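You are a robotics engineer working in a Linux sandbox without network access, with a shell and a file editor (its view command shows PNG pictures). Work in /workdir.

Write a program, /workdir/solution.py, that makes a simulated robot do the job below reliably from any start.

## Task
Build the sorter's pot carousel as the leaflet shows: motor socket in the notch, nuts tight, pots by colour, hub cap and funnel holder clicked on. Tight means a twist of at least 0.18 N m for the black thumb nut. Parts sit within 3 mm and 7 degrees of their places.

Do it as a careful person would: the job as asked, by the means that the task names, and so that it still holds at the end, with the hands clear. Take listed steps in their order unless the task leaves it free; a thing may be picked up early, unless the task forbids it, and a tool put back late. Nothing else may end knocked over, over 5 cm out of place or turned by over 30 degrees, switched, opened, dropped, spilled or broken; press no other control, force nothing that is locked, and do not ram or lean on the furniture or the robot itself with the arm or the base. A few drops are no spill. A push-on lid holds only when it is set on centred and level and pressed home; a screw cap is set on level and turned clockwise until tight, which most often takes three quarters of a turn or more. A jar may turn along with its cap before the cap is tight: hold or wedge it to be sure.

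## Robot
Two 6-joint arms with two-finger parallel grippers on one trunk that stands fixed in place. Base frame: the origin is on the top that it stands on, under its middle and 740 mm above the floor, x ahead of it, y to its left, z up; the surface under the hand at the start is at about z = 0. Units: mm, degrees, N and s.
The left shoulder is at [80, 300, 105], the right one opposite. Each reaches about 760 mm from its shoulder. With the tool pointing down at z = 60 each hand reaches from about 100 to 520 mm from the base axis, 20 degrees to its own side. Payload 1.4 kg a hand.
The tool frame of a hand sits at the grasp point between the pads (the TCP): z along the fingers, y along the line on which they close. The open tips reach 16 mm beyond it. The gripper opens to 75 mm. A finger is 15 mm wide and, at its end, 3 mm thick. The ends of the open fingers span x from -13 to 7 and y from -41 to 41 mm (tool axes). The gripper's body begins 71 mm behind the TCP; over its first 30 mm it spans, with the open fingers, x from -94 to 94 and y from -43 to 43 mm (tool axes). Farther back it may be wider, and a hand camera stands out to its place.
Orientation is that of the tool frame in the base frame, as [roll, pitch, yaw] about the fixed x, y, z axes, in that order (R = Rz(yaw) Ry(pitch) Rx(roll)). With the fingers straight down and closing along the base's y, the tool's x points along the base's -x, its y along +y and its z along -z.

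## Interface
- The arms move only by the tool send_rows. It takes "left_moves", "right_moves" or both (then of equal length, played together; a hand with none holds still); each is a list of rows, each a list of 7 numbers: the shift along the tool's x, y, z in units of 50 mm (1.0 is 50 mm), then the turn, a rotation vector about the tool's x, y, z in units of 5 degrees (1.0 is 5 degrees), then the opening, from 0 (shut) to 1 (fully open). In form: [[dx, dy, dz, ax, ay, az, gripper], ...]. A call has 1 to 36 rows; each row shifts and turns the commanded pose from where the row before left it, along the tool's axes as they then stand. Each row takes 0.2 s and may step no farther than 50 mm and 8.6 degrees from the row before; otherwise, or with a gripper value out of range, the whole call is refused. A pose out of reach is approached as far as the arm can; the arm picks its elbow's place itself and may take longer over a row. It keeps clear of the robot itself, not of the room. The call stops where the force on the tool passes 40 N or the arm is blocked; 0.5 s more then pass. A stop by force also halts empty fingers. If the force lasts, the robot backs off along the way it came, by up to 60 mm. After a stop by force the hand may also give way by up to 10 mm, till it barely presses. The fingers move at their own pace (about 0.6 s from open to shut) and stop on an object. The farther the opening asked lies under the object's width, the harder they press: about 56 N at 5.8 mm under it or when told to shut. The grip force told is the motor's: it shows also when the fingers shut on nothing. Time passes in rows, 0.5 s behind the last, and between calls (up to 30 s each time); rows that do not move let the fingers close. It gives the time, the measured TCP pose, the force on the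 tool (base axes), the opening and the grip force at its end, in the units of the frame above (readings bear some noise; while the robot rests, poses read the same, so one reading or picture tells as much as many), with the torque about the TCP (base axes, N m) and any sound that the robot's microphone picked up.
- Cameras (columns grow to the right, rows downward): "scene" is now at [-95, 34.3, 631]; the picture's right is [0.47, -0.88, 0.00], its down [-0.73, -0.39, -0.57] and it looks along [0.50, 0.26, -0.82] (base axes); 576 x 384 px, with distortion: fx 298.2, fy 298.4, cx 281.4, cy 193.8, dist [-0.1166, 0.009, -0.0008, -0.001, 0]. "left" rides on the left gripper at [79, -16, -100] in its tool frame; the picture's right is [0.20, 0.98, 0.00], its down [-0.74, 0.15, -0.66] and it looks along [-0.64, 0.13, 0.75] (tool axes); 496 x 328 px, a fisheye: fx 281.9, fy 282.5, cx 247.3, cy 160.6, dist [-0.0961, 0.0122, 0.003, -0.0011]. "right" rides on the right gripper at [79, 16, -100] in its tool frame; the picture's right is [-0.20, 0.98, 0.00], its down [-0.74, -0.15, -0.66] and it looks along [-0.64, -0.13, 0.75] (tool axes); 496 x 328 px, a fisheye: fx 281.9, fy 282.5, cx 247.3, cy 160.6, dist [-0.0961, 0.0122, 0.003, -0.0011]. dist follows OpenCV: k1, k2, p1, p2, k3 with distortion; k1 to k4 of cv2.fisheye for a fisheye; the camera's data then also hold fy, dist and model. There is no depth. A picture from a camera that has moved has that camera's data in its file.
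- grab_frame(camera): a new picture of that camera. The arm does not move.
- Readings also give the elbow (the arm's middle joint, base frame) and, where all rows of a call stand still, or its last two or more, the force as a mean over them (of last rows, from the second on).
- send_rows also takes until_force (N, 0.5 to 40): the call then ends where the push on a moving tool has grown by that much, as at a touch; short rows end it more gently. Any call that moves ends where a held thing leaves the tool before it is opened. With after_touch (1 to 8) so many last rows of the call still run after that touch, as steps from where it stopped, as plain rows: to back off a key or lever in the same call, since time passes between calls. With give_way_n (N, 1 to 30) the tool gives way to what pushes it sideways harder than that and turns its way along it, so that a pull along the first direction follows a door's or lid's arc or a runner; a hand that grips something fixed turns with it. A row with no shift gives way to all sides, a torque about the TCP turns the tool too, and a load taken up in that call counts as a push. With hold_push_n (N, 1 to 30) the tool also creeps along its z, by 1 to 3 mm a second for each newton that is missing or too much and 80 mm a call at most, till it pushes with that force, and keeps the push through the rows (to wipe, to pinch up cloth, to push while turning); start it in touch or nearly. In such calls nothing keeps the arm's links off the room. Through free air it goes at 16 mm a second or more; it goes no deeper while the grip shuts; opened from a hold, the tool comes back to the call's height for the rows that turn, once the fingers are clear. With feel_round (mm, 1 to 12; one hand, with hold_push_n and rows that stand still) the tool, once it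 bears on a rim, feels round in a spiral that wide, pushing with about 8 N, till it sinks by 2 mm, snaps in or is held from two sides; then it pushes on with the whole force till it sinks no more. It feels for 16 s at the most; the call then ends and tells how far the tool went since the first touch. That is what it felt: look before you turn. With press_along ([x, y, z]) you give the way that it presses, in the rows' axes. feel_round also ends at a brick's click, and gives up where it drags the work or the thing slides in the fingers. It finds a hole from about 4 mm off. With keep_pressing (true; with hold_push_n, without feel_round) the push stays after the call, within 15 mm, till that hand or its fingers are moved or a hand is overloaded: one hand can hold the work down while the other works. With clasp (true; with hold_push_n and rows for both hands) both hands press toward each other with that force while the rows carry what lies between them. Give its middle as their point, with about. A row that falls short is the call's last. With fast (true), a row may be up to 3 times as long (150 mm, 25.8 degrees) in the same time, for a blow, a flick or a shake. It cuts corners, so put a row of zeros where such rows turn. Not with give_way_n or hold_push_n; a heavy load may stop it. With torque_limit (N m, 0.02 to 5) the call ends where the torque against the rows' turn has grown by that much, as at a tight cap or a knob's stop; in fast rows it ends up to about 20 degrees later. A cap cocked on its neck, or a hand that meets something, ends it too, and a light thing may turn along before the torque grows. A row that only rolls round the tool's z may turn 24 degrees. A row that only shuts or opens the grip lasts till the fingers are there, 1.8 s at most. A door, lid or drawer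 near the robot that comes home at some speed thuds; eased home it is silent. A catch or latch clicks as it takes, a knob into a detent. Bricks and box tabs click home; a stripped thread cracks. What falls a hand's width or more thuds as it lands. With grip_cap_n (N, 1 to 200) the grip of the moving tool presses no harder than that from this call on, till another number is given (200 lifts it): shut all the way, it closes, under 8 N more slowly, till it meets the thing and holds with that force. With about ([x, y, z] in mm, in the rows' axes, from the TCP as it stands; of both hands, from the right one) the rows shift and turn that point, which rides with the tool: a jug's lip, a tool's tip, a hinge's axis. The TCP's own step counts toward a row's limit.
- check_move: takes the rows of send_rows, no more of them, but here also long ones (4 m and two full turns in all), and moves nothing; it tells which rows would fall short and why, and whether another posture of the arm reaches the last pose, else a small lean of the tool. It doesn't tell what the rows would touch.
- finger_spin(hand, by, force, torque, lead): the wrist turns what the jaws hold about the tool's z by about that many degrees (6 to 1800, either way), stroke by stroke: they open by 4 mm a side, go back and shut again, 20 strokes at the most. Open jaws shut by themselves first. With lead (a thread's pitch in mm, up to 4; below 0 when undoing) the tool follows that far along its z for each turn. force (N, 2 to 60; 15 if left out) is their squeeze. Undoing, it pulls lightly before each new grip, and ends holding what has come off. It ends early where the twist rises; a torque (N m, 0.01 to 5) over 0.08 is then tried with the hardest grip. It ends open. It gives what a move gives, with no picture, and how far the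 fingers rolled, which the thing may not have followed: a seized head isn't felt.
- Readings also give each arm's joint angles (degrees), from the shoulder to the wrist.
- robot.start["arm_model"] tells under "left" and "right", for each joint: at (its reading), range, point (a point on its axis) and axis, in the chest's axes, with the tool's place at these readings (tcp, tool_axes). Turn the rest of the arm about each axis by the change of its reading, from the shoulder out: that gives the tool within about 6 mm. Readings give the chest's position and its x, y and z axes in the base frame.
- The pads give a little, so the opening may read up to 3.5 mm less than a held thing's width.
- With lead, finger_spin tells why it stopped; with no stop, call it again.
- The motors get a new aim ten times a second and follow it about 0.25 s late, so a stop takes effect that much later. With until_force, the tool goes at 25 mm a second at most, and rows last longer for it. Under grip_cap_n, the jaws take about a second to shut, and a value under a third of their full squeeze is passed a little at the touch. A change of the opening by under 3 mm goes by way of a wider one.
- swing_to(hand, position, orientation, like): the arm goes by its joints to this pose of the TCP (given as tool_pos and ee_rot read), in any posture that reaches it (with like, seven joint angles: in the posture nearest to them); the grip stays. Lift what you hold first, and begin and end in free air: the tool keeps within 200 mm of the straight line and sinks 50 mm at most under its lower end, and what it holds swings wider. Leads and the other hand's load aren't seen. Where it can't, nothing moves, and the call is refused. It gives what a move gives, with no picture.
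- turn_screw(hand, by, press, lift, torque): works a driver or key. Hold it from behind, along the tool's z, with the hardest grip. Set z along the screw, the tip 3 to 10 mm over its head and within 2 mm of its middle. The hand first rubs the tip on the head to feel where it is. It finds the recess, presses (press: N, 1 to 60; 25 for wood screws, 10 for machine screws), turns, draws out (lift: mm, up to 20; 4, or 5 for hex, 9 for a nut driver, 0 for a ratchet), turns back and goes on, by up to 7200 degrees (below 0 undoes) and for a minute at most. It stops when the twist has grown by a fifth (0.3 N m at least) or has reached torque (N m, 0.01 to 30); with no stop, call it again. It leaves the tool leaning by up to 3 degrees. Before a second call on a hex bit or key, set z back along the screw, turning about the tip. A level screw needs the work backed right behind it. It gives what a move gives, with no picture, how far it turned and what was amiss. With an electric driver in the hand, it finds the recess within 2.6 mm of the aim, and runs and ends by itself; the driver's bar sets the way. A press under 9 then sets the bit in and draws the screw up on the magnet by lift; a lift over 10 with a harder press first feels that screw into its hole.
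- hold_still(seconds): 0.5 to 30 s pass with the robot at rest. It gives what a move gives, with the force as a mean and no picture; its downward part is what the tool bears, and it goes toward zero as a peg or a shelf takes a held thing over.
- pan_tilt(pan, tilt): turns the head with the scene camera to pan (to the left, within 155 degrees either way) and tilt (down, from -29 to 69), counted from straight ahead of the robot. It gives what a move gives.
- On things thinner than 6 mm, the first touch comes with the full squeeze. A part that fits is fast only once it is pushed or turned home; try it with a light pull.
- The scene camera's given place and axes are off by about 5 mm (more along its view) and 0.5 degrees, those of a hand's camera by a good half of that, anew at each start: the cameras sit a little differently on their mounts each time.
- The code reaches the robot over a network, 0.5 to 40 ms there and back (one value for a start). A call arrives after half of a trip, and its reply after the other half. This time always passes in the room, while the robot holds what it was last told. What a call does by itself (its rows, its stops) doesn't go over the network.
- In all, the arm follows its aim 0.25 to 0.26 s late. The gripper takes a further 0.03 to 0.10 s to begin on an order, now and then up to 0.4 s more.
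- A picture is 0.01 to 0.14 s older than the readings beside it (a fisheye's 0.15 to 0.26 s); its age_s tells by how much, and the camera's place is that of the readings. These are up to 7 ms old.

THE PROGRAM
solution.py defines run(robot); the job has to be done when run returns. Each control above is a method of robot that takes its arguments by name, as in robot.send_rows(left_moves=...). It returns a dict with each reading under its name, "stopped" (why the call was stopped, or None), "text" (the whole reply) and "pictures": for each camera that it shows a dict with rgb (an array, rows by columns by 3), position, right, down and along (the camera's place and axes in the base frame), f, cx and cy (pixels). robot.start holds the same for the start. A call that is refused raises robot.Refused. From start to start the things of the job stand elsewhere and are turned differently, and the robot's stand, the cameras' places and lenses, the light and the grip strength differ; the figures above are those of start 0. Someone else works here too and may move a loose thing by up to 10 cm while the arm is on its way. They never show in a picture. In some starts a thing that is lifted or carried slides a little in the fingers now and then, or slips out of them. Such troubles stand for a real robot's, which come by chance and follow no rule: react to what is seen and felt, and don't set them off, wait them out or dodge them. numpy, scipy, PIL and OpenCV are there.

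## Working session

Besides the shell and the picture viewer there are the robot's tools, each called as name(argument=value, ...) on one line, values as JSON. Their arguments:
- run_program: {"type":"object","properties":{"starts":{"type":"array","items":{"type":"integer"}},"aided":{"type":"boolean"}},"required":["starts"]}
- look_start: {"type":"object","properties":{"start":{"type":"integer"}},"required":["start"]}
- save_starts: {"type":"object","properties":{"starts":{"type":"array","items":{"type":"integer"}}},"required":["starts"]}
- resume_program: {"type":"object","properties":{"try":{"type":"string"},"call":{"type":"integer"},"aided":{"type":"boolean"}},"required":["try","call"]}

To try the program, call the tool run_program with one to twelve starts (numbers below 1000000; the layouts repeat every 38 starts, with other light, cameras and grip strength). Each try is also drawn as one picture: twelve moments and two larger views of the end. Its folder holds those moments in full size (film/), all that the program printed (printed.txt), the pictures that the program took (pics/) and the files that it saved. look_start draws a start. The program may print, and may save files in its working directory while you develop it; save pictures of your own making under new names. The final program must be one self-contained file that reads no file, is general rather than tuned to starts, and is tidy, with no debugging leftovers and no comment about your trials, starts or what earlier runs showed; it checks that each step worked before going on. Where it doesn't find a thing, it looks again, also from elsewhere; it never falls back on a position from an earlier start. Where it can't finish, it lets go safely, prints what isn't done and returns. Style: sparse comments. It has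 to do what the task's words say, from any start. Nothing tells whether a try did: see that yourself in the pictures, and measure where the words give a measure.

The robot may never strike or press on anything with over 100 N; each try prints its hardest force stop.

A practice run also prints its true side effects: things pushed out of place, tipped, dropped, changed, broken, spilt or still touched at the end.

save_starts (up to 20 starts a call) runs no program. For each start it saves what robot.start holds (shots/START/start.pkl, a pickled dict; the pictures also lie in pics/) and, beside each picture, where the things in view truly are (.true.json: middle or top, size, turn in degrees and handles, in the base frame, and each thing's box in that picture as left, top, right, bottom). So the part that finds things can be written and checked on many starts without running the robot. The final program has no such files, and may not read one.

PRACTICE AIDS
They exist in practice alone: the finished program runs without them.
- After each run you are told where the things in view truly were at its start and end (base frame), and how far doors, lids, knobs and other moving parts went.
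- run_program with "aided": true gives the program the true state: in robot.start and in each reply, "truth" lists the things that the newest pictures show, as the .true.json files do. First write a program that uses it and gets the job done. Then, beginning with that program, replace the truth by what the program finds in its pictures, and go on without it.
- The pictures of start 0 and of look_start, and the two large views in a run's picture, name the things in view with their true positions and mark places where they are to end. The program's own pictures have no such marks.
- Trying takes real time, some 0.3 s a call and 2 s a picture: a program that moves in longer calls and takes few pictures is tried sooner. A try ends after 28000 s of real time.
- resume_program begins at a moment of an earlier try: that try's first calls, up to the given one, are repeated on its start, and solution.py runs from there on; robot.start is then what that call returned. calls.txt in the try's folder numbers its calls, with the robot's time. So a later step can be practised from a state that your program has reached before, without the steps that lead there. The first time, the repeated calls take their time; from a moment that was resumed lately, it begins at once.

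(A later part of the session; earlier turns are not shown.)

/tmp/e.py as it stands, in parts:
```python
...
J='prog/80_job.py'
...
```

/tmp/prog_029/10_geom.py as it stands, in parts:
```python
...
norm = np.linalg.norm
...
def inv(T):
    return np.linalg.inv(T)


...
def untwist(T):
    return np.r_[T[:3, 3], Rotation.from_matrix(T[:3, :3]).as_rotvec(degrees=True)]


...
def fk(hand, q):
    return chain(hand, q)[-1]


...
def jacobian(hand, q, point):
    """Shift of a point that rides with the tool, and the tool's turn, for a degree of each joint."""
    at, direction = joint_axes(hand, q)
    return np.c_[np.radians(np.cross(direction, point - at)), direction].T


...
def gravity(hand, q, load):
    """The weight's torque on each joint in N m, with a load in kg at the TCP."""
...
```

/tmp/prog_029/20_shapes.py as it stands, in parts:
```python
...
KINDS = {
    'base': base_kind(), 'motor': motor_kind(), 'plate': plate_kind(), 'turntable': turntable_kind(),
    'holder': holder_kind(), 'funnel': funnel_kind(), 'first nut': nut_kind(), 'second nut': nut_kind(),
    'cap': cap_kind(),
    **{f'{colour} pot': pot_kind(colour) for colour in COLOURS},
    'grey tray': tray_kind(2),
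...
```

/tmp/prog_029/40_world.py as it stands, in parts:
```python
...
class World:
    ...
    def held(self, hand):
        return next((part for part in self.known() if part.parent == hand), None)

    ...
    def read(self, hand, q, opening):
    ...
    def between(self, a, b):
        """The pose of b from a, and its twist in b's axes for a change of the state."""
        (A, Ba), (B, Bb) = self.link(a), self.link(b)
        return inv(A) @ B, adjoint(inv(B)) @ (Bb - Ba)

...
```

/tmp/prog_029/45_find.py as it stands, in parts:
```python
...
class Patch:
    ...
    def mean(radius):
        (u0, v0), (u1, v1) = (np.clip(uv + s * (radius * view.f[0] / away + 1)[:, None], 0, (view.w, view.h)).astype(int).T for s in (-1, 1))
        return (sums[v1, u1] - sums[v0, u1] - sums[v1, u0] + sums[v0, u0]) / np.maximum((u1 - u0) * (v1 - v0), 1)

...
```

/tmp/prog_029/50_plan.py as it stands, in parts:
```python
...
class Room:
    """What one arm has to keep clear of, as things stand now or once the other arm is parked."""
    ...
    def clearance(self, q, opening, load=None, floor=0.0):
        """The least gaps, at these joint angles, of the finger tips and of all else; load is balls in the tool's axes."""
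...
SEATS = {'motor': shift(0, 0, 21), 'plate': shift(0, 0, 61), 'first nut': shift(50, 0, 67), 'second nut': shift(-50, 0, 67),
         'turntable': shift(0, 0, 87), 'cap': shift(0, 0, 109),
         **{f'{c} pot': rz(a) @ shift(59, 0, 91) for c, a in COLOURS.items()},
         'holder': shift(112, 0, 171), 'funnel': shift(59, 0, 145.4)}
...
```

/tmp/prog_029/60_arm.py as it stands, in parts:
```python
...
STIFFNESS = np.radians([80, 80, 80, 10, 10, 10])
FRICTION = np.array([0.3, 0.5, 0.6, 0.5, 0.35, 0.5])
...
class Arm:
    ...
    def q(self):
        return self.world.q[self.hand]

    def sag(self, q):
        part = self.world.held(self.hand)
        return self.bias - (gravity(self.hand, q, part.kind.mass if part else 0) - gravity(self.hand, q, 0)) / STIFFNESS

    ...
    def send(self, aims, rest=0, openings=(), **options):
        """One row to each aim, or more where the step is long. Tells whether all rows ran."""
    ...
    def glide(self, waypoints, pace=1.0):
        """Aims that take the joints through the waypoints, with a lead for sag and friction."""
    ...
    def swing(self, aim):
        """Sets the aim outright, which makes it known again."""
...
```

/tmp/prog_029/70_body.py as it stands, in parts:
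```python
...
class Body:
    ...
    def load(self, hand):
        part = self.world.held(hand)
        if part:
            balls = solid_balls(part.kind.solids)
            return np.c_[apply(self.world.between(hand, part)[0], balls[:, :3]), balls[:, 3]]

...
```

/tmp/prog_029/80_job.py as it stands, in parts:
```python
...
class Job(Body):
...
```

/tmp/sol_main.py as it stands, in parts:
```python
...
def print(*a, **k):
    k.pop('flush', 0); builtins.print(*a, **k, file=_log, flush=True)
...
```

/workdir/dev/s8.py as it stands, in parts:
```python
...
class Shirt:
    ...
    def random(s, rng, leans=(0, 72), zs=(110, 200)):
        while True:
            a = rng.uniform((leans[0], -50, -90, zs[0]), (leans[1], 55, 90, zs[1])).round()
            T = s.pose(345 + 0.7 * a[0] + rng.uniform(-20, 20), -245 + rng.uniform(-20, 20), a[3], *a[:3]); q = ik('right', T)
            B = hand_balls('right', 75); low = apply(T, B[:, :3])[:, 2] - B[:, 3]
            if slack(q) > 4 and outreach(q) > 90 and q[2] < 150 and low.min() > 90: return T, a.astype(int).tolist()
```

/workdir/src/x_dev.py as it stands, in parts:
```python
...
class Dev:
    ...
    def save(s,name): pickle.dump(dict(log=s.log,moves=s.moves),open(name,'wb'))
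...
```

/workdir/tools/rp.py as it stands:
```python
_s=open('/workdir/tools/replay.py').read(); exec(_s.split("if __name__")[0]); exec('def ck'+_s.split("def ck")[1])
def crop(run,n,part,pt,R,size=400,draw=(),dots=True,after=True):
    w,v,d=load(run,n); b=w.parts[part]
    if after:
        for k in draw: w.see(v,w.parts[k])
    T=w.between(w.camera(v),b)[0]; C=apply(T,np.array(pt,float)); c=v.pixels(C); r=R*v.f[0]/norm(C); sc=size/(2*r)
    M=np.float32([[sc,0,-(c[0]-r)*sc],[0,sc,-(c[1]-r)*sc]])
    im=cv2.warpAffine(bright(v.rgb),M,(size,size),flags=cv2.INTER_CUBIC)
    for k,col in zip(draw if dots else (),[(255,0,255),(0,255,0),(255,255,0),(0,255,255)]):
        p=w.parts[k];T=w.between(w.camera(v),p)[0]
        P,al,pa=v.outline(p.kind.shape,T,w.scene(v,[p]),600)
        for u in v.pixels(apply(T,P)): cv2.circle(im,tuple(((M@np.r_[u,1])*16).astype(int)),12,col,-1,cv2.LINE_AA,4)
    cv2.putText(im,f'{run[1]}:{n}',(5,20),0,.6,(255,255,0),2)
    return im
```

View /workdir/view/a.png

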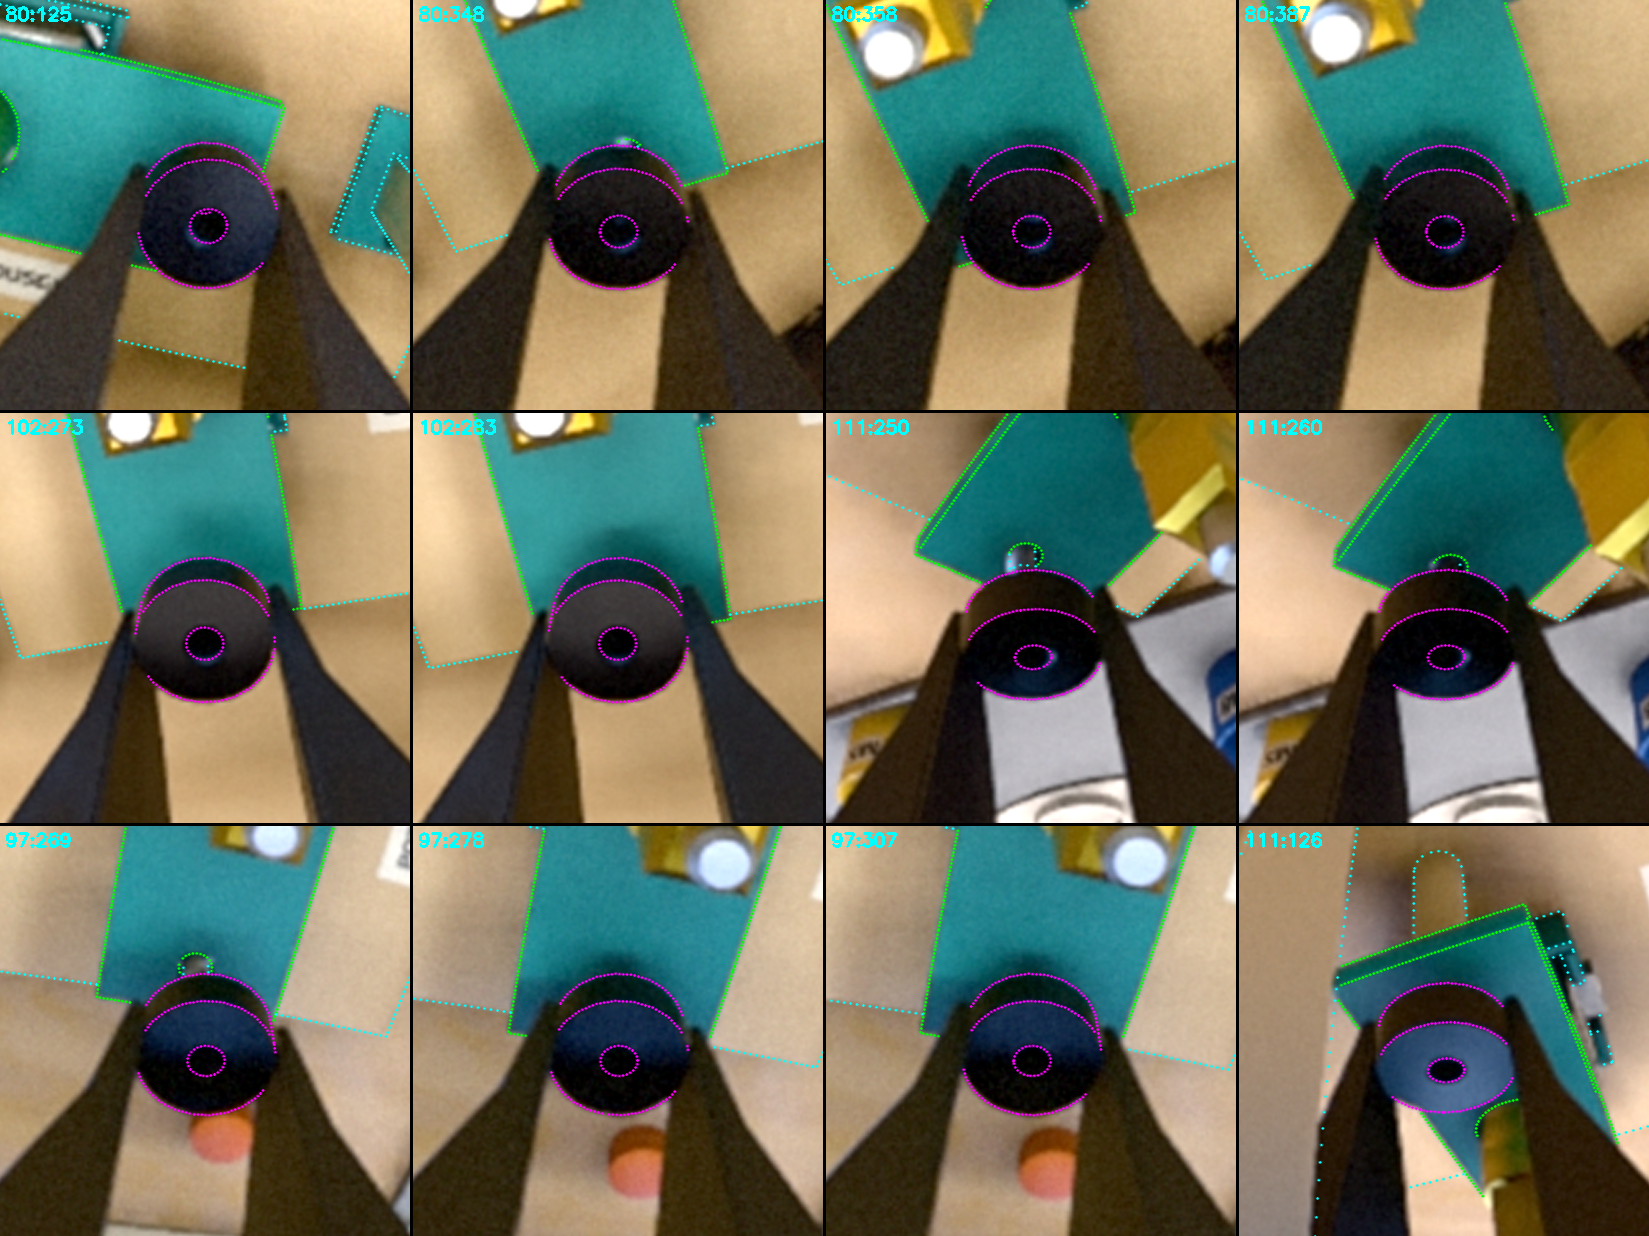

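```bash
cd /workdir && python3 - <<'E'
import glob,re
for d in sorted(glob.glob('runs/029_*')):
    g=[];out=[];L=open(d+'/log.txt').read().split('\n')
    for i,l in enumerate(L):
        if 'gate 6.5' in l: g.append(re.findall(r'\[([^\]]*)\]',l)[-1])
        if ' leg ' in l: g=[];hand=l.split()[-2][0]
        if 'started' in l:
            rel=next((x for x in L[i:] if 'released' in x),'');wh=[x for x in L[i:i+200] if 'whirled' in x][:1]
            out.append(f"{hand} n={len(g)} [{re.sub(' +',' ',g[-1])}] st{l.split()[-1]} rel {re.sub(' +',' ',rel.split('released')[-1])[:26]}")
    print(d.split('start')[1],*out,sep=' | ')
E
grep -E "whirled|turn |tight|stroke" runs/029_start93/log.txt | sed -E 's/ +/ /g' | cut -c1-120 | head -34
```

```text
102 | l n=6 [-3.15 -1.31 4.17] st2 rel  0.9 [ 0.27 0.62 -1.43 -0. | l n=12 [ 0.16 -2.59 4.45] st9 rel  0.88 [ -2.06 -1.07 -2.79 
105 | l n=3 [ 1.23 -0.83 4.53] st2 rel  0.97 [ 0.88 -0.89 -0.94 0 | l n=6 [-1.82 -0.04 3.96] st12 rel  0.95 [ -0.77 1.58 -1.82 0
111 | r n=2 [ 1.08 -0.13 5.03] st2 rel  0.75 [ 1.24 -0.63 -0.71 - | l n=3 [ 1.68 -0.88 4.39] st12 rel  0.97 [ -0.51 -1.45 -2.14 
113
80 | l n=2 [ 0.4 -0.67 3.53] st4 rel  0.85 [ -0.16 -0.94 -2.48 
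83 | l n=2 [ 1.06 -0.73 4.13] st4 rel  0.99 [ 0.41 -1.07 -1.39 0 | l n=3 [ 0.4 -1.64 3.68] st12 rel  0.97 [ -0.76 -0.34 -1.62 
85 | l n=2 [ 0.45 -1.14 4.1 ] st3 rel  0.94 [ 0.09 -0.99 -1.74 0
87 | l n=4 [ 1.51 -0.74 4.61] st3 rel  0.88 [ 0.71 -0.76 -1.81 - | l n=2 [ 0.59 -0.96 4.11] st8 rel  0.95 [ -0.71 -1.62 -1.89 
93 | l n=3 [ 0.88 -0.24 4.65] st3 rel  0.92 [ 0.78 -0.59 -1.03 0 | l n=2 [ 0.89 -0.2 5.51] st12 rel  0.88 [ -1.38 -0.86 -0.87 
94 | r n=2 [ 1.42 -0.21 4.88] st0 rel  0.86 [ 1.07 -0.21 -0.66 - | r n=3 [ 1.56 -0.18 4.42] st0 rel  0.98 [ 1.27 -0.27 -0.98 0
96 | r n=3 [ 1.46 -0.19 4.47] st4 rel  0.93 [ 1.01 -0.93 -1.51 0 | r n=3 [1.66 0.1 4.09] st12 rel  0.97 [ 0.26 -0.79 -1.49 0
97 | l n=3 [ 0.95 -1.41 4.96] st2 rel  0.94 [ 0.58 -1.26 -0.71 0 | l n=5 [2.1 0.01 3.53] st12 rel  0.96 [ 0.29 -1.69 -2.62 -
[127] stroke left 37.5 37.5
[139] whirled 150.0 5.27 5.09 [284.23 172.68 -83.51] [ 0.28 -1.69 0.39 0.06 -0.01 0.39]
[141] whirled 150.0 5.09 4.78 [284.36 172.8 -83.53] [ 0.16 -2.25 0.29 0.13 0.02 0.13]
[143] whirled 150.0 4.78 4.45 [284.37 173.04 -83.54] [-0.08 -2.27 -0.16 0.07 0.16 0.31]
[146] whirled 150.0 4.45 4.06 [284.52 172.86 -83.46] [-0.83 0.08 0.89 0.12 0.14 0.32]
[148] whirled 150.0 4.06 3.72 [284.35 173.04 -83.41] [0.11 0.93 0.12 0.21 0.06 0.24]
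[150] whirled 150.0 3.72 3.42 [284.3 173.08 -83.51] [-0.19 0.94 -0.4 0.08 0.15 -0.03]
[152] whirled 150.0 3.42 2.99 [284.34 172.8 -83.59] [-0.55 0.34 -1.71 0.21 -0.06 0.1 ]
[155] whirled 150.0 2.99 2.68 [283.92 173.61 -83.42] [ 0.13 -1.45 -0.01 -0.01 0.04 0.35]
[157] whirled 150.0 2.68 2.26 [284.08 172.64 -83.48] [ 0.96 -0.01 -0.01 -0.13 0.2 0.28]
[159] whirled 150.0 2.26 1.89 [284.14 173.16 -83.51] [ 2.33 -1.82 -0.59 0.03 0.23 -0.12]
[161] whirled 150.0 1.89 1.51 [284.39 172.89 -83.62] [ 1.11 -1.31 -1.05 -0.08 0.13 0.36]
[164] whirled 150.0 1.51 1.2 [284.49 173.05 -83.6 ] [ 1.5 0.61 0.67 0.17 0.25 -0.02]
[166] whirled 150.0 1.2 0.77 [284.43 173.22 -83.68] [1.51 0.8 0.18 0. 0.21 0.26]
[167] turn 4 0.77 24.1 [0.18, 0.05, 0.07]
[169] turn 4 0.68 24.1 [-0.22, -0.11, 0.08]
[172] turn 4 0.6 24.1 [-0.06, -0.07, 0.1]
[174] whirled 30.0 0.6 0.64 [284.3 173.21 -83.61] [ 0.85 0.23 1.37 -0.04 0.2 0.31]
[175] turn 4 0.64 24.1 [-0.03, -0.04, 0.13]
[177] turn 4 0.56 24.1 [-0.04, 0.03, 0.08]
[179] turn 4 0.47 24.1 [0.05, 0.05, 0.08]
[181] whirled 30.0 0.47 0.45 [284.16 173.01 -83.57] [ 1.08 -0.13 1.06 -0.11 0.3 0.19]
[183] turn 4 0.45 24.1 [0.11, 0.01, 0.1]
[185] turn 4 0.37 24.1 [0.32, -0.18, 0.1]
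[187] turn 4 0.28 24.1 [0.11, -0.05, 0.03]
[189] whirled 30.0 0.28 0.18 [284.2 173.36 -83.53] [ 0.4 0.89 1.26 -0.08 0.09 0.26]
[190] turn 4 0.18 24.3 [0.19, -0.03, 0.09]
[193] turn 4 0.09 24.3 [0.17, -0.16, 0.09]
[195] turn 4 0.01 24.3 [-0.05, 0.11, 0.08]
[197] whirled 30.0 0.01 0.03 [284.5 173.96 -83.29] [ 1.76 0.81 1.06 -0.21 0.21 0.32]
[198] turn 4 0.03 24.3 [-0.02, 0.04, 0.06]
[200] turn 4 0.0 24.5 [0.04, -0.04, 0.03]
[203] turn 4 0.0 24.5 [-0.06, -0.07, 0.15]
[205] whirled 30.0 0.0 -0.1 [284.24 173.67 -83.56] [-0.13 0.4 0.98 0.04 0.35 -0.16]
```

```bash
cd /workdir && export OMP_NUM_THREADS=1 OPENBLAS_NUM_THREADS=1 && cat > /tmp/a.py <<'E'
exec(open('/workdir/tools/rp.py').read())
np.set_printoptions(precision=1,suppress=True,linewidth=170)
for s,h,ns in ((102,'right',(278,283,288,293,302,330)),(111,'right',(255,260,265,270,278,288)),(80,'left',(353,358,363)),(97,'left',(273,278,293))):
    for n in ns:
        w,v,d=load((29,s),n); q=w.q[h]; aim,bias,*_=d['state']['arms'][h]
        nut=w.held(h); J=jacobian(h,q,fk(h,q)[:3,3])
        rel=untwist(inv(SEATS[nut.name])@w.between(w.parts['base'],nut)[0])
        room=Room(w,h); cl=room.clearance(q,w.opening[h])
        print(s,n,'q',q,'aim-q-bias',aim-q-bias,'bias',bias,'dz/dJ2 %.1f'%J[2,1],'rel',rel[:3],'clear',np.ravel(cl))
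E
python3 /tmp/a.py; grep -n "FRICTION =\|STIFFNESS =" prog/*.py; sed -n 60,170p prog/10_geom.py
```

```text
102 278 q [  72.4   31.7   71.4   70.3   96.5 -108. ] aim-q-bias [ 0.2  0.8 -0.1  0.1  0.1  0. ] bias [-0.2  0.1 -0.1  0.2  0.1 -0. ] dz/dJ2 -7.5 rel [ 2.5 -1.2  6.1] clear [ 9.7 23.3]
102 283 q [  72.7   32.1   70.3   70.9   96.2 -107.4] aim-q-bias [-0.   0.9  0.   0.2  0.2 -0.2] bias [-0.2 -0.1  0.4 -0.2  0.1 -0.1] dz/dJ2 -7.6 rel [-0.5  2.3  8.4] clear [11.  25.6]
102 288 q [  72.8   31.4   71.4   70.2   96.2 -107.7] aim-q-bias [ 0.   1.2 -0.1  0.1  0.1 -0.1] bias [-0.1 -0.3  0.3 -0.1  0.2  0.3] dz/dJ2 -7.5 rel [-1.5  0.9  8.4] clear [12.1 26.3]
102 293 q [  72.4   31.5   71.6   69.9   96.2 -108.1] aim-q-bias [ 0.1  1.2 -0.6  0.4  0.1  0.1] bias [-0.2 -0.2  0.2  0.   0.   0.1] dz/dJ2 -7.5 rel [ 2.7 -0.3  6.5] clear [10.7 24.1]
102 302 q [  72.5   32.7   70.1   71.    96.3 -107.4] aim-q-bias [-0.   0.5  0.1 -0.4  0.1 -0. ] bias [-0.3  0.  -0.1  0.2 -0.1 -0. ] dz/dJ2 -7.6 rel [1.4 1.4 4.8] clear [ 9.6 22.6]
102 330 q [  72.7   32.1   71.4   69.5   96.4 -107.1] aim-q-bias [ 0.   0.8 -0.5  0.3  0.1 -0. ] bias [-0.3  0.3 -0.2  0.3 -0.1 -0.2] dz/dJ2 -7.6 rel [-0.1  2.6  3.4] clear [ 7.8 20.9]
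111 255 q [ 58.3  46.   45.9  78.8  84.8 -21.6] aim-q-bias [-0.   1.3 -0.1  0.1 -0.  -0.1] bias [-0.1 -0.2 -0.3  0.3 -0.1 -0. ] dz/dJ2 -7.6 rel [-0.1 -1.3  7.9] clear [10.7 17.9]
111 260 q [ 58.   46.3  44.9  79.4  84.8 -21.9] aim-q-bias [ 0.   1.3 -0.5  0.3 -0.   0. ] bias [-0.2 -0.1 -0.2  0.2 -0.  -0.1] dz/dJ2 -7.6 rel [-1.8  0.6  9.6] clear [11.9 19.7]
111 265 q [ 58.2  46.9  44.4  80.   84.8 -21.7] aim-q-bias [ 0.   1.3 -0.2  0.1  0.   0. ] bias [-0.2  0.1 -0.9  0.5 -0.1 -0.1] dz/dJ2 -7.6 rel [ 0.4 -1.   6.5] clear [10.  17.3]
111 270 q [ 57.9  46.2  46.   79.   84.8 -21.9] aim-q-bias [ 0.1  1.1 -0.5  0.4  0.1 -0. ] bias [-0.2  0.1 -0.6  0.3 -0.1 -0.1] dz/dJ2 -7.6 rel [-0.1  1.8  5.4] clear [10.  16.9]
111 278 q [ 57.9  46.2  45.   79.7  84.9 -22.4] aim-q-bias [-0.   1.4 -0.5  0.4  0.   0.1] bias [-0.2  0.1 -1.1  0.5 -0.1 -0.1] dz/dJ2 -7.6 rel [-0.8  2.6  9.7] clear [11.8 18.6]
111 288 q [ 58.1  48.   43.   80.4  84.7 -21.8] aim-q-bias [ 0.1  0.2  0.8 -0.8  0.1 -0.1] bias [-0.2  0.4 -1.3  0.9 -0.1  0. ] dz/dJ2 -7.6 rel [-2.9 -0.7  4.3] clear [ 9. 20.]
80 353 q [-15.6 -34.8 137.5  75.8  84.5 106.9] aim-q-bias [-0.   0.6  0.4 -0.3 -0.1  0. ] bias [-0.  -0.  -0.  -0.1 -0.   0.2] dz/dJ2 -2.1 rel [-2.4 -1.8  2.8] clear [ 6.4 18.8]
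80 358 q [-14.6 -34.1 137.   75.8  84.7 108.4] aim-q-bias [-0.   0.7  0.2 -0.4  0.  -0. ] bias [-0.6 -0.1 -0.  -0.1 -0.2 -0.5] dz/dJ2 -2.2 rel [ 0.1 -1.9  3.8] clear [ 7.4 20.1]
80 363 q [-16.5 -34.3 137.4  75.6  84.7 106.2] aim-q-bias [-0.   0.8 -0.2  0.1 -0.   0.3] bias [ 0.1 -0.1  0.2 -0.3 -0.1  0.1] dz/dJ2 -2.1 rel [-2.8  0.2  2.2] clear [ 5.9 19.4]
97 273 q [19.6 20.3 87.6 72.9 89.5 22.3] aim-q-bias [-0.   0.8  0.1  0.1 -0.1  0.1] bias [-0.  -0.1 -0.2 -0.   0.   0. ] dz/dJ2 -5.2 rel [-0.6 -0.9  4.6] clear [10.2 24. ]
97 278 q [19.7 20.4 87.7 72.8 89.4 22.5] aim-q-bias [ 0.1  0.7 -0.   0.3 -0.1  0.2] bias [-0.2 -0.2 -0.2 -0.1  0.  -0. ] dz/dJ2 -5.2 rel [-0.8  0.3  3.3] clear [10.2 23.3]
97 293 q [19.5 20.5 87.6 72.9 89.3 22.3] aim-q-bias [-0.1  0.7  0.1  0.2  0.2 -0. ] bias [-0.2 -0.2 -0.  -0.2 -0.1 -0.2] dz/dJ2 -5.2 rel [-1.8 -1.1  3.1] clear [ 9.7 23.1]
prog/60_arm.py:5:STIFFNESS = np.radians([80, 80, 80, 10, 10, 10])
prog/60_arm.py:6:FRICTION = np.array([0.3, 0.5, 0.6, 0.5, 0.35, 0.5])


def wrap(a, period=360.0):
    return (a + period / 2) % period - period / 2


def ramp(v, lo, hi):
    return np.clip((v - lo) / (hi - lo), 0, 1)


def twist(v):
    """The pose of a shift and a rotation vector."""
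    return frame(Rotation.from_rotvec(v[3:], degrees=True).as_matrix(), v[:3])


def untwist(T):
    return np.r_[T[:3, 3], Rotation.from_matrix(T[:3, :3]).as_rotvec(degrees=True)]


def adjoint(T):
    A = np.kron(np.eye(2), T[:3, :3])
    A[:3, 3:] = np.radians(np.cross(T[:3, 3], T[:3, :3].T).T)
    return A


def heading(T):
    return np.degrees(np.arctan2(T[..., 1, 0] - T[..., 0, 1], T[..., 0, 0] + T[..., 1, 1]))


def tilt(T):
    return np.degrees(np.arccos(np.clip(T[..., 2, 2], -1, 1)))


LINKS = [shift(60, 0, 64.1), shift(20, 0, 41), shift(0, 0, 264), shift(-60, 0, 245), shift(0, 0, 74.1), shift()]
TCP = shift(44, 0, 166.3)
AXES = [2, 1, 1, 1, 0, 2]


def chain(hand, q):
    """Frames of the six links and of the tool."""
    s = SIDE[hand]
    angles = (q - (0, 0, 0, 0, 90, 0)) * (-s, 1, 1, 1, -s, -s)
    frames = [shift(0, 300 * s, 0)]
    for j in range(6):
        frames.append(frames[-1] @ LINKS[j] @ spin(AXES[j], angles[..., j]))
    return frames[1:] + [frames[-1] @ TCP]


def fk(hand, q):
    return chain(hand, q)[-1]


def joint_axes(hand, q):
    """Points on the joints' axes, and their directions."""
    s, frames = SIDE[hand], chain(hand, q)[:6]
    directions = np.array([T[:3, k] for T, k in zip(frames, AXES)]) * np.c_[[-s, 1, 1, 1, -s, -s]]
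    return np.array([T[:3, 3] for T in frames]), directions


def jacobian(hand, q, point):
    """Shift of a point that rides with the tool, and the tool's turn, for a degree of each joint."""
    at, direction = joint_axes(hand, q)
    return np.c_[np.radians(np.cross(direction, point - at)), direction].T


def ik(hand, T):
    """Joint angles for tool poses; NaN where the arm is too short."""
    s = SIDE[hand]
    w = (T @ inv(TCP))[..., :3, 3] - (60, 300 * s, 105.1)
    azimuth = np.degrees(np.arctan2(w[..., 1], w[..., 0]))
    M = rz(-azimuth) @ T
    pitch = np.arctan2(M[..., 0, 2], M[..., 2, 2])
    u, v = np.hypot(w[..., 0], w[..., 1]) - 20 - 74.1 * np.sin(pitch), w[..., 2] - 74.1 * np.cos(pitch)
    fore = np.hypot(60, 245)
    c = (u * u + v * v - 264 ** 2 - fore ** 2) / (2 * 264 * fore)
    bend = np.arccos(np.where(np.abs(c) < 0.985, c, np.nan))
    q2 = np.degrees(np.arctan2(u, v) - np.arctan2(fore * np.sin(bend), 264 + fore * c))
    q3 = np.degrees(bend + np.arctan2(60, 245))
    return np.stack([-s * azimuth, q2, q3, wrap(np.degrees(pitch) - q2 - q3),
                     90 + s * np.degrees(np.arcsin(np.clip(M[..., 1, 2], -1, 1))),
                     -s * np.degrees(np.arctan2(M[..., 1, 0], M[..., 1, 1]))], -1)


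def slack(q):
    """Degrees left to the nearest joint limit."""
    return np.nan_to_num(np.minimum(q - LOW, HIGH - q).min(-1), nan=-90.0)


def outreach(q):
    """How far the wrist lies ahead of the first joint's axis."""
    a, b, c = np.moveaxis(np.radians(np.cumsum(q[..., 1:4], -1)), -1, 0)
    return 20 + 264 * np.sin(a) + 245 * np.sin(b) - 60 * np.cos(b) + 74.1 * np.sin(c)


def gravity(hand, q, load):
    """The weight's torque on each joint in N m, with a load in kg at the TCP."""
    frames, (at, direction) = chain(hand, q), joint_axes(hand, q)
    masses = [(1, 1.47, (0, 0, 132)), (2, 0.98, (-54, 0, 121)), (3, 0.47, (0, 0, 55)), (4, 0.4, (0, 0, 0)),
              (5, 0.73, (12, 0, 70)), (6, load, (0, 0, 0))]
    torque = np.zeros(6)
    for link, mass, centre in masses:
        lever = apply(frames[link], np.array(centre)) - at
        torque[:link + 1] += (direction * np.cross(lever, (0, 0, -9.81e-3 * mass))).sum(1)[:link + 1]
    return torque


def camera_mount(hand):
    s = SIDE[hand]
    along = unit(np.array([-0.6438, 0.1297 * s, 0.7541]))
    down = unit(np.cross(along, (0.1996 * s, 0.9799, 0.0019 * s)))
    return frame(np.c_[np.cross(down, along), down, along], (78.7, -15.6 * s, -100.1))
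```

```bash
cd /workdir && export OMP_NUM_THREADS=1 OPENBLAS_NUM_THREADS=1 && cat > /tmp/a.py <<'E'
exec(open('/workdir/tools/rp.py').read())
import re
rows=[]
for f in sorted(glob.glob('runs/029_*')):
    s=int(f.split('start')[1])
    for p in glob.glob(f+'/v*.pkl'):
        d=pickle.load(open(p,'rb'));st=d['state'];h=d['camera']
        if h=='scene': continue
        aim,bias,op,adrift=st['arms'][h]
        if adrift: continue
        held=[k for k,(T,par,_) in st['parts'].items() if par==h]
        m=KINDS[held[0]].mass if held else 0; q=st['q'][h]
        g=gravity(h,q,m); sag=-(g-gravity(h,q,0))/STIFFNESS
        rows.append([s,h=='right',st['n'],m,*q,*(aim-q-sag),*g,*bias])
np.save('/tmp/fr.npy',np.array(rows,float))
E
python3 /tmp/a.py; cat > /tmp/b.py <<'E'
import numpy as np,cv2
R=np.load('/tmp/fr.npy');W,H=540,400
im=np.full((2*H,3*W,3),255,np.uint8)
S=sorted(set(R[:,0]));cols=[tuple(int(c) for c in cv2.cvtColor(np.uint8([[[i*15,255,200]]]),cv2.COLOR_HSV2BGR)[0,0]) for i in range(12)]
for k,(j,lim) in enumerate([(1,16),(2,10),(3,3)]):
  for r in (0,1):
    x0,y0=k*W,r*H
    for v in (-2,-1,0,1,2): cv2.line(im,(x0,int(y0+H/2-v*90)),(x0+W-10,int(y0+H/2-v*90)),(200,200,200))
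    for v in range(0,lim+1,2 if lim>3 else 1): cv2.putText(im,str(v),(int(x0+v/lim*(W-20)),y0+H-4),0,.4,(0,0,0))
    cv2.putText(im,f'J{j+1} {"LR"[r]}',(x0+5,y0+15),0,.5,(0,0,0))
    for a in R[R[:,1]==r]: cv2.circle(im,(int(x0+abs(a[16+j])/lim*(W-20)),int(y0+H/2-np.clip(a[10+j],-2.2,2.2)*90)),1,cols[S.index(a[0])],-1)
cv2.imwrite('/workdir/view/a.png',im)
E
python3 /tmp/b.py
```

```text
(no output)
```

View /workdir/view/a.png

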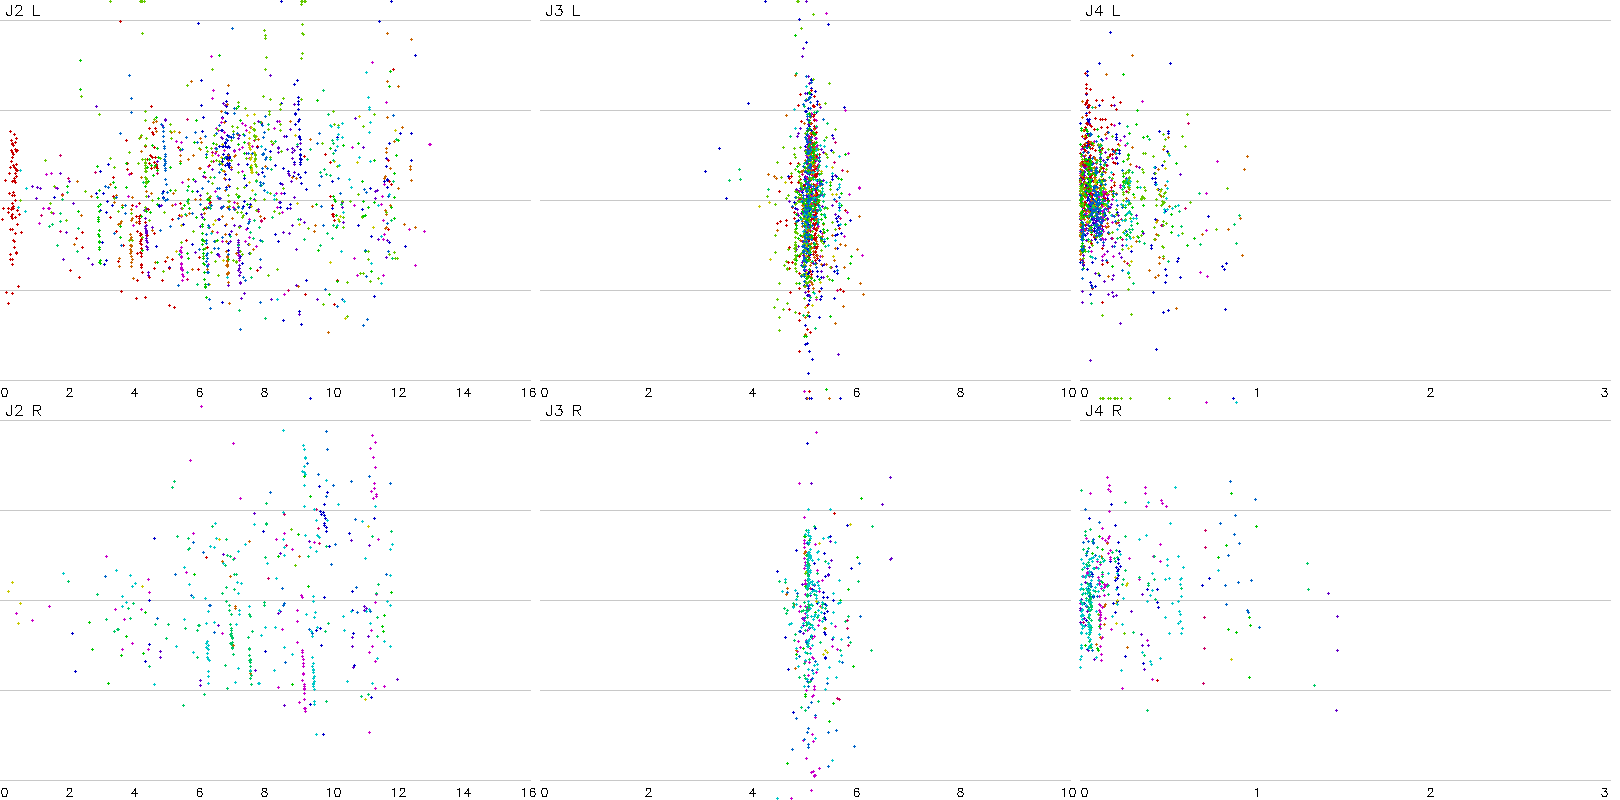

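```bash
cd /workdir && python3 - <<'E'
import glob,re,numpy as np
for d in sorted(glob.glob('runs/029_*')):
    t=open(d+'/log.txt').read()
    M=[(np.array(a.split(),float),np.array(b.split(),float)) for a,b in re.findall(r'settle miss \[([^\]]*)\] \[([^\]]*)\]',t)]
    r=[float(x) for x in re.findall(r'round (\S+)',t)]
    if M: print(d.split('start')[1],len(M),'>3:',sum(np.linalg.norm(m[0])>3 for m in M),'rms xyz',np.sqrt(np.mean([m[0]**2 for m in M],0)).round(1),'rms q',np.sqrt(np.mean([m[1]**2 for m in M],0)).round(2),'round n',len(r),'med',np.median(r).round(1),'max',max(r))
E
cat runs/029_start93/calls.txt | sed -n 100,126p | cut -c1-110
```

```text
102 34 >3: 16 rms xyz [1.9 1.3 2.6] rms q [0.21 0.39 0.6  0.36 0.18 0.19] round n 26 med 1.5 max 4.25
105 18 >3: 6 rms xyz [2.  1.6 2.2] rms q [0.28 0.46 0.56 0.31 0.21 0.24] round n 22 med 1.2 max 5.29
111 18 >3: 13 rms xyz [1.8 1.4 2.8] rms q [0.17 0.47 0.82 0.51 0.12 0.15] round n 20 med 1.1 max 4.7
113 1 >3: 0 rms xyz [2.3 1.  0.3] rms q [0.1 0.1 0.2 0.4 0.1 0.1] round n 2 med 1.5 max 1.52
80 35 >3: 9 rms xyz [1.8 1.5 3.1] rms q [0.48 0.37 0.46 0.48 0.25 0.54] round n 15 med 1.5 max 6.18
83 15 >3: 5 rms xyz [1.3 1.  2.5] rms q [0.23 0.26 0.6  0.47 0.18 0.21] round n 22 med 1.3 max 4.58
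85 3 >3: 3 rms xyz [2.3 1.4 7.9] rms q [0.25 0.65 0.69 0.88 0.23 0.22] round n 5 med 0.9 max 1.43
100 246.1 s send_rows
101 246.1 s grab_frame
102 247.3 s send_rows
103 248.6 s send_rows
104 248.6 s grab_frame
105 256.4 s send_rows
106 256.4 s grab_frame
107 259.7 s send_rows
108 259.7 s grab_frame
109 262.9 s send_rows
110 265.6 s send_rows
111 268.3 s send_rows
112 270.0 s send_rows
113 270.0 s grab_frame
114 273.4 s send_rows
115 276.1 s send_rows
116 278.8 s send_rows
117 280.5 s send_rows
118 280.5 s grab_frame
119 283.8 s send_rows
120 286.5 s send_rows
121 289.2 s send_rows
122 290.9 s send_rows
123 290.9 s grab_frame
124 292.7 s send_rows
125 294.2 s send_rows
126 295.5 s send_rowsTraceback (most recent call last):
  File "<stdin>", line 5, in <module>
ValueError: could not convert string to float: 'the'
```

```bash
cd /workdir; cat > dev/fr.py <<'E'
def run(robot):
    job = Job(robot); rng = np.random.default_rng(1)
    hand = 'left' if robot.start['left_tool_pos'][2] * 10 % 2 < 1 else 'right'
    arm = job.arms[hand]; arm.swing(arm.q + (0, -6, -10, -3, 0, 0)); out = []
    R0 = (2.0, 2.0, -1.7, -1.7, 1.3, 1.3, -1.0, -1.0, 0.7, 0)
    R1 = (3.0, 3.0, -2.5, -2.5, 2.0, 2.0, -1.6, -1.6, 1.3, 1.3, -1.0, -1.0, 0.7, 0)
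    R2 = (4.0, -3.7, 3.4, -3.1, 2.8, -2.5, 2.2, -1.9, 1.6, -1.3, 1.0, 0)
    R3 = (2.8, 2.8, -2.2, -2.2, 1.7, 1.7, -1.3, -1.3, 0.9, 0)
    for k, (q2, q3) in enumerate([(-30, 115), (35, 45), (5, 85), (45, 32), (-15, 100), (20, 62), (40, 40), (0, 90)]):
        q = np.array([rng.uniform(-15, 15), q2, q3, 0, 90, rng.uniform(-30, 30)]); q[3] = min(155 - q2 - q3, 78)
        for v in range(5):
            for rep in range(3):
                goal = q + rng.uniform(-1.5, 1.5, 6) * (1 + (v == 4)); before = arm.q
                aims = arm.glide([goal], 1.0 if v == rep == 0 else 0.4)
                if v < 4: aims += [goal + arm.sag(goal) + a * FRICTION * (1, 1, -1, 1, -1, 1) for a in (R0, R1, R2, R3)[v]]
                arm.send(aims, rest=1 + (v == 4))
                out.append([k, v, *before, *goal, *arm.aim, *arm.q, *gravity(hand, goal, 0)])
    np.save('fr.npy', np.array(out)); print(hand)
E
./mk fr
```

```text
2231 solution.py
```

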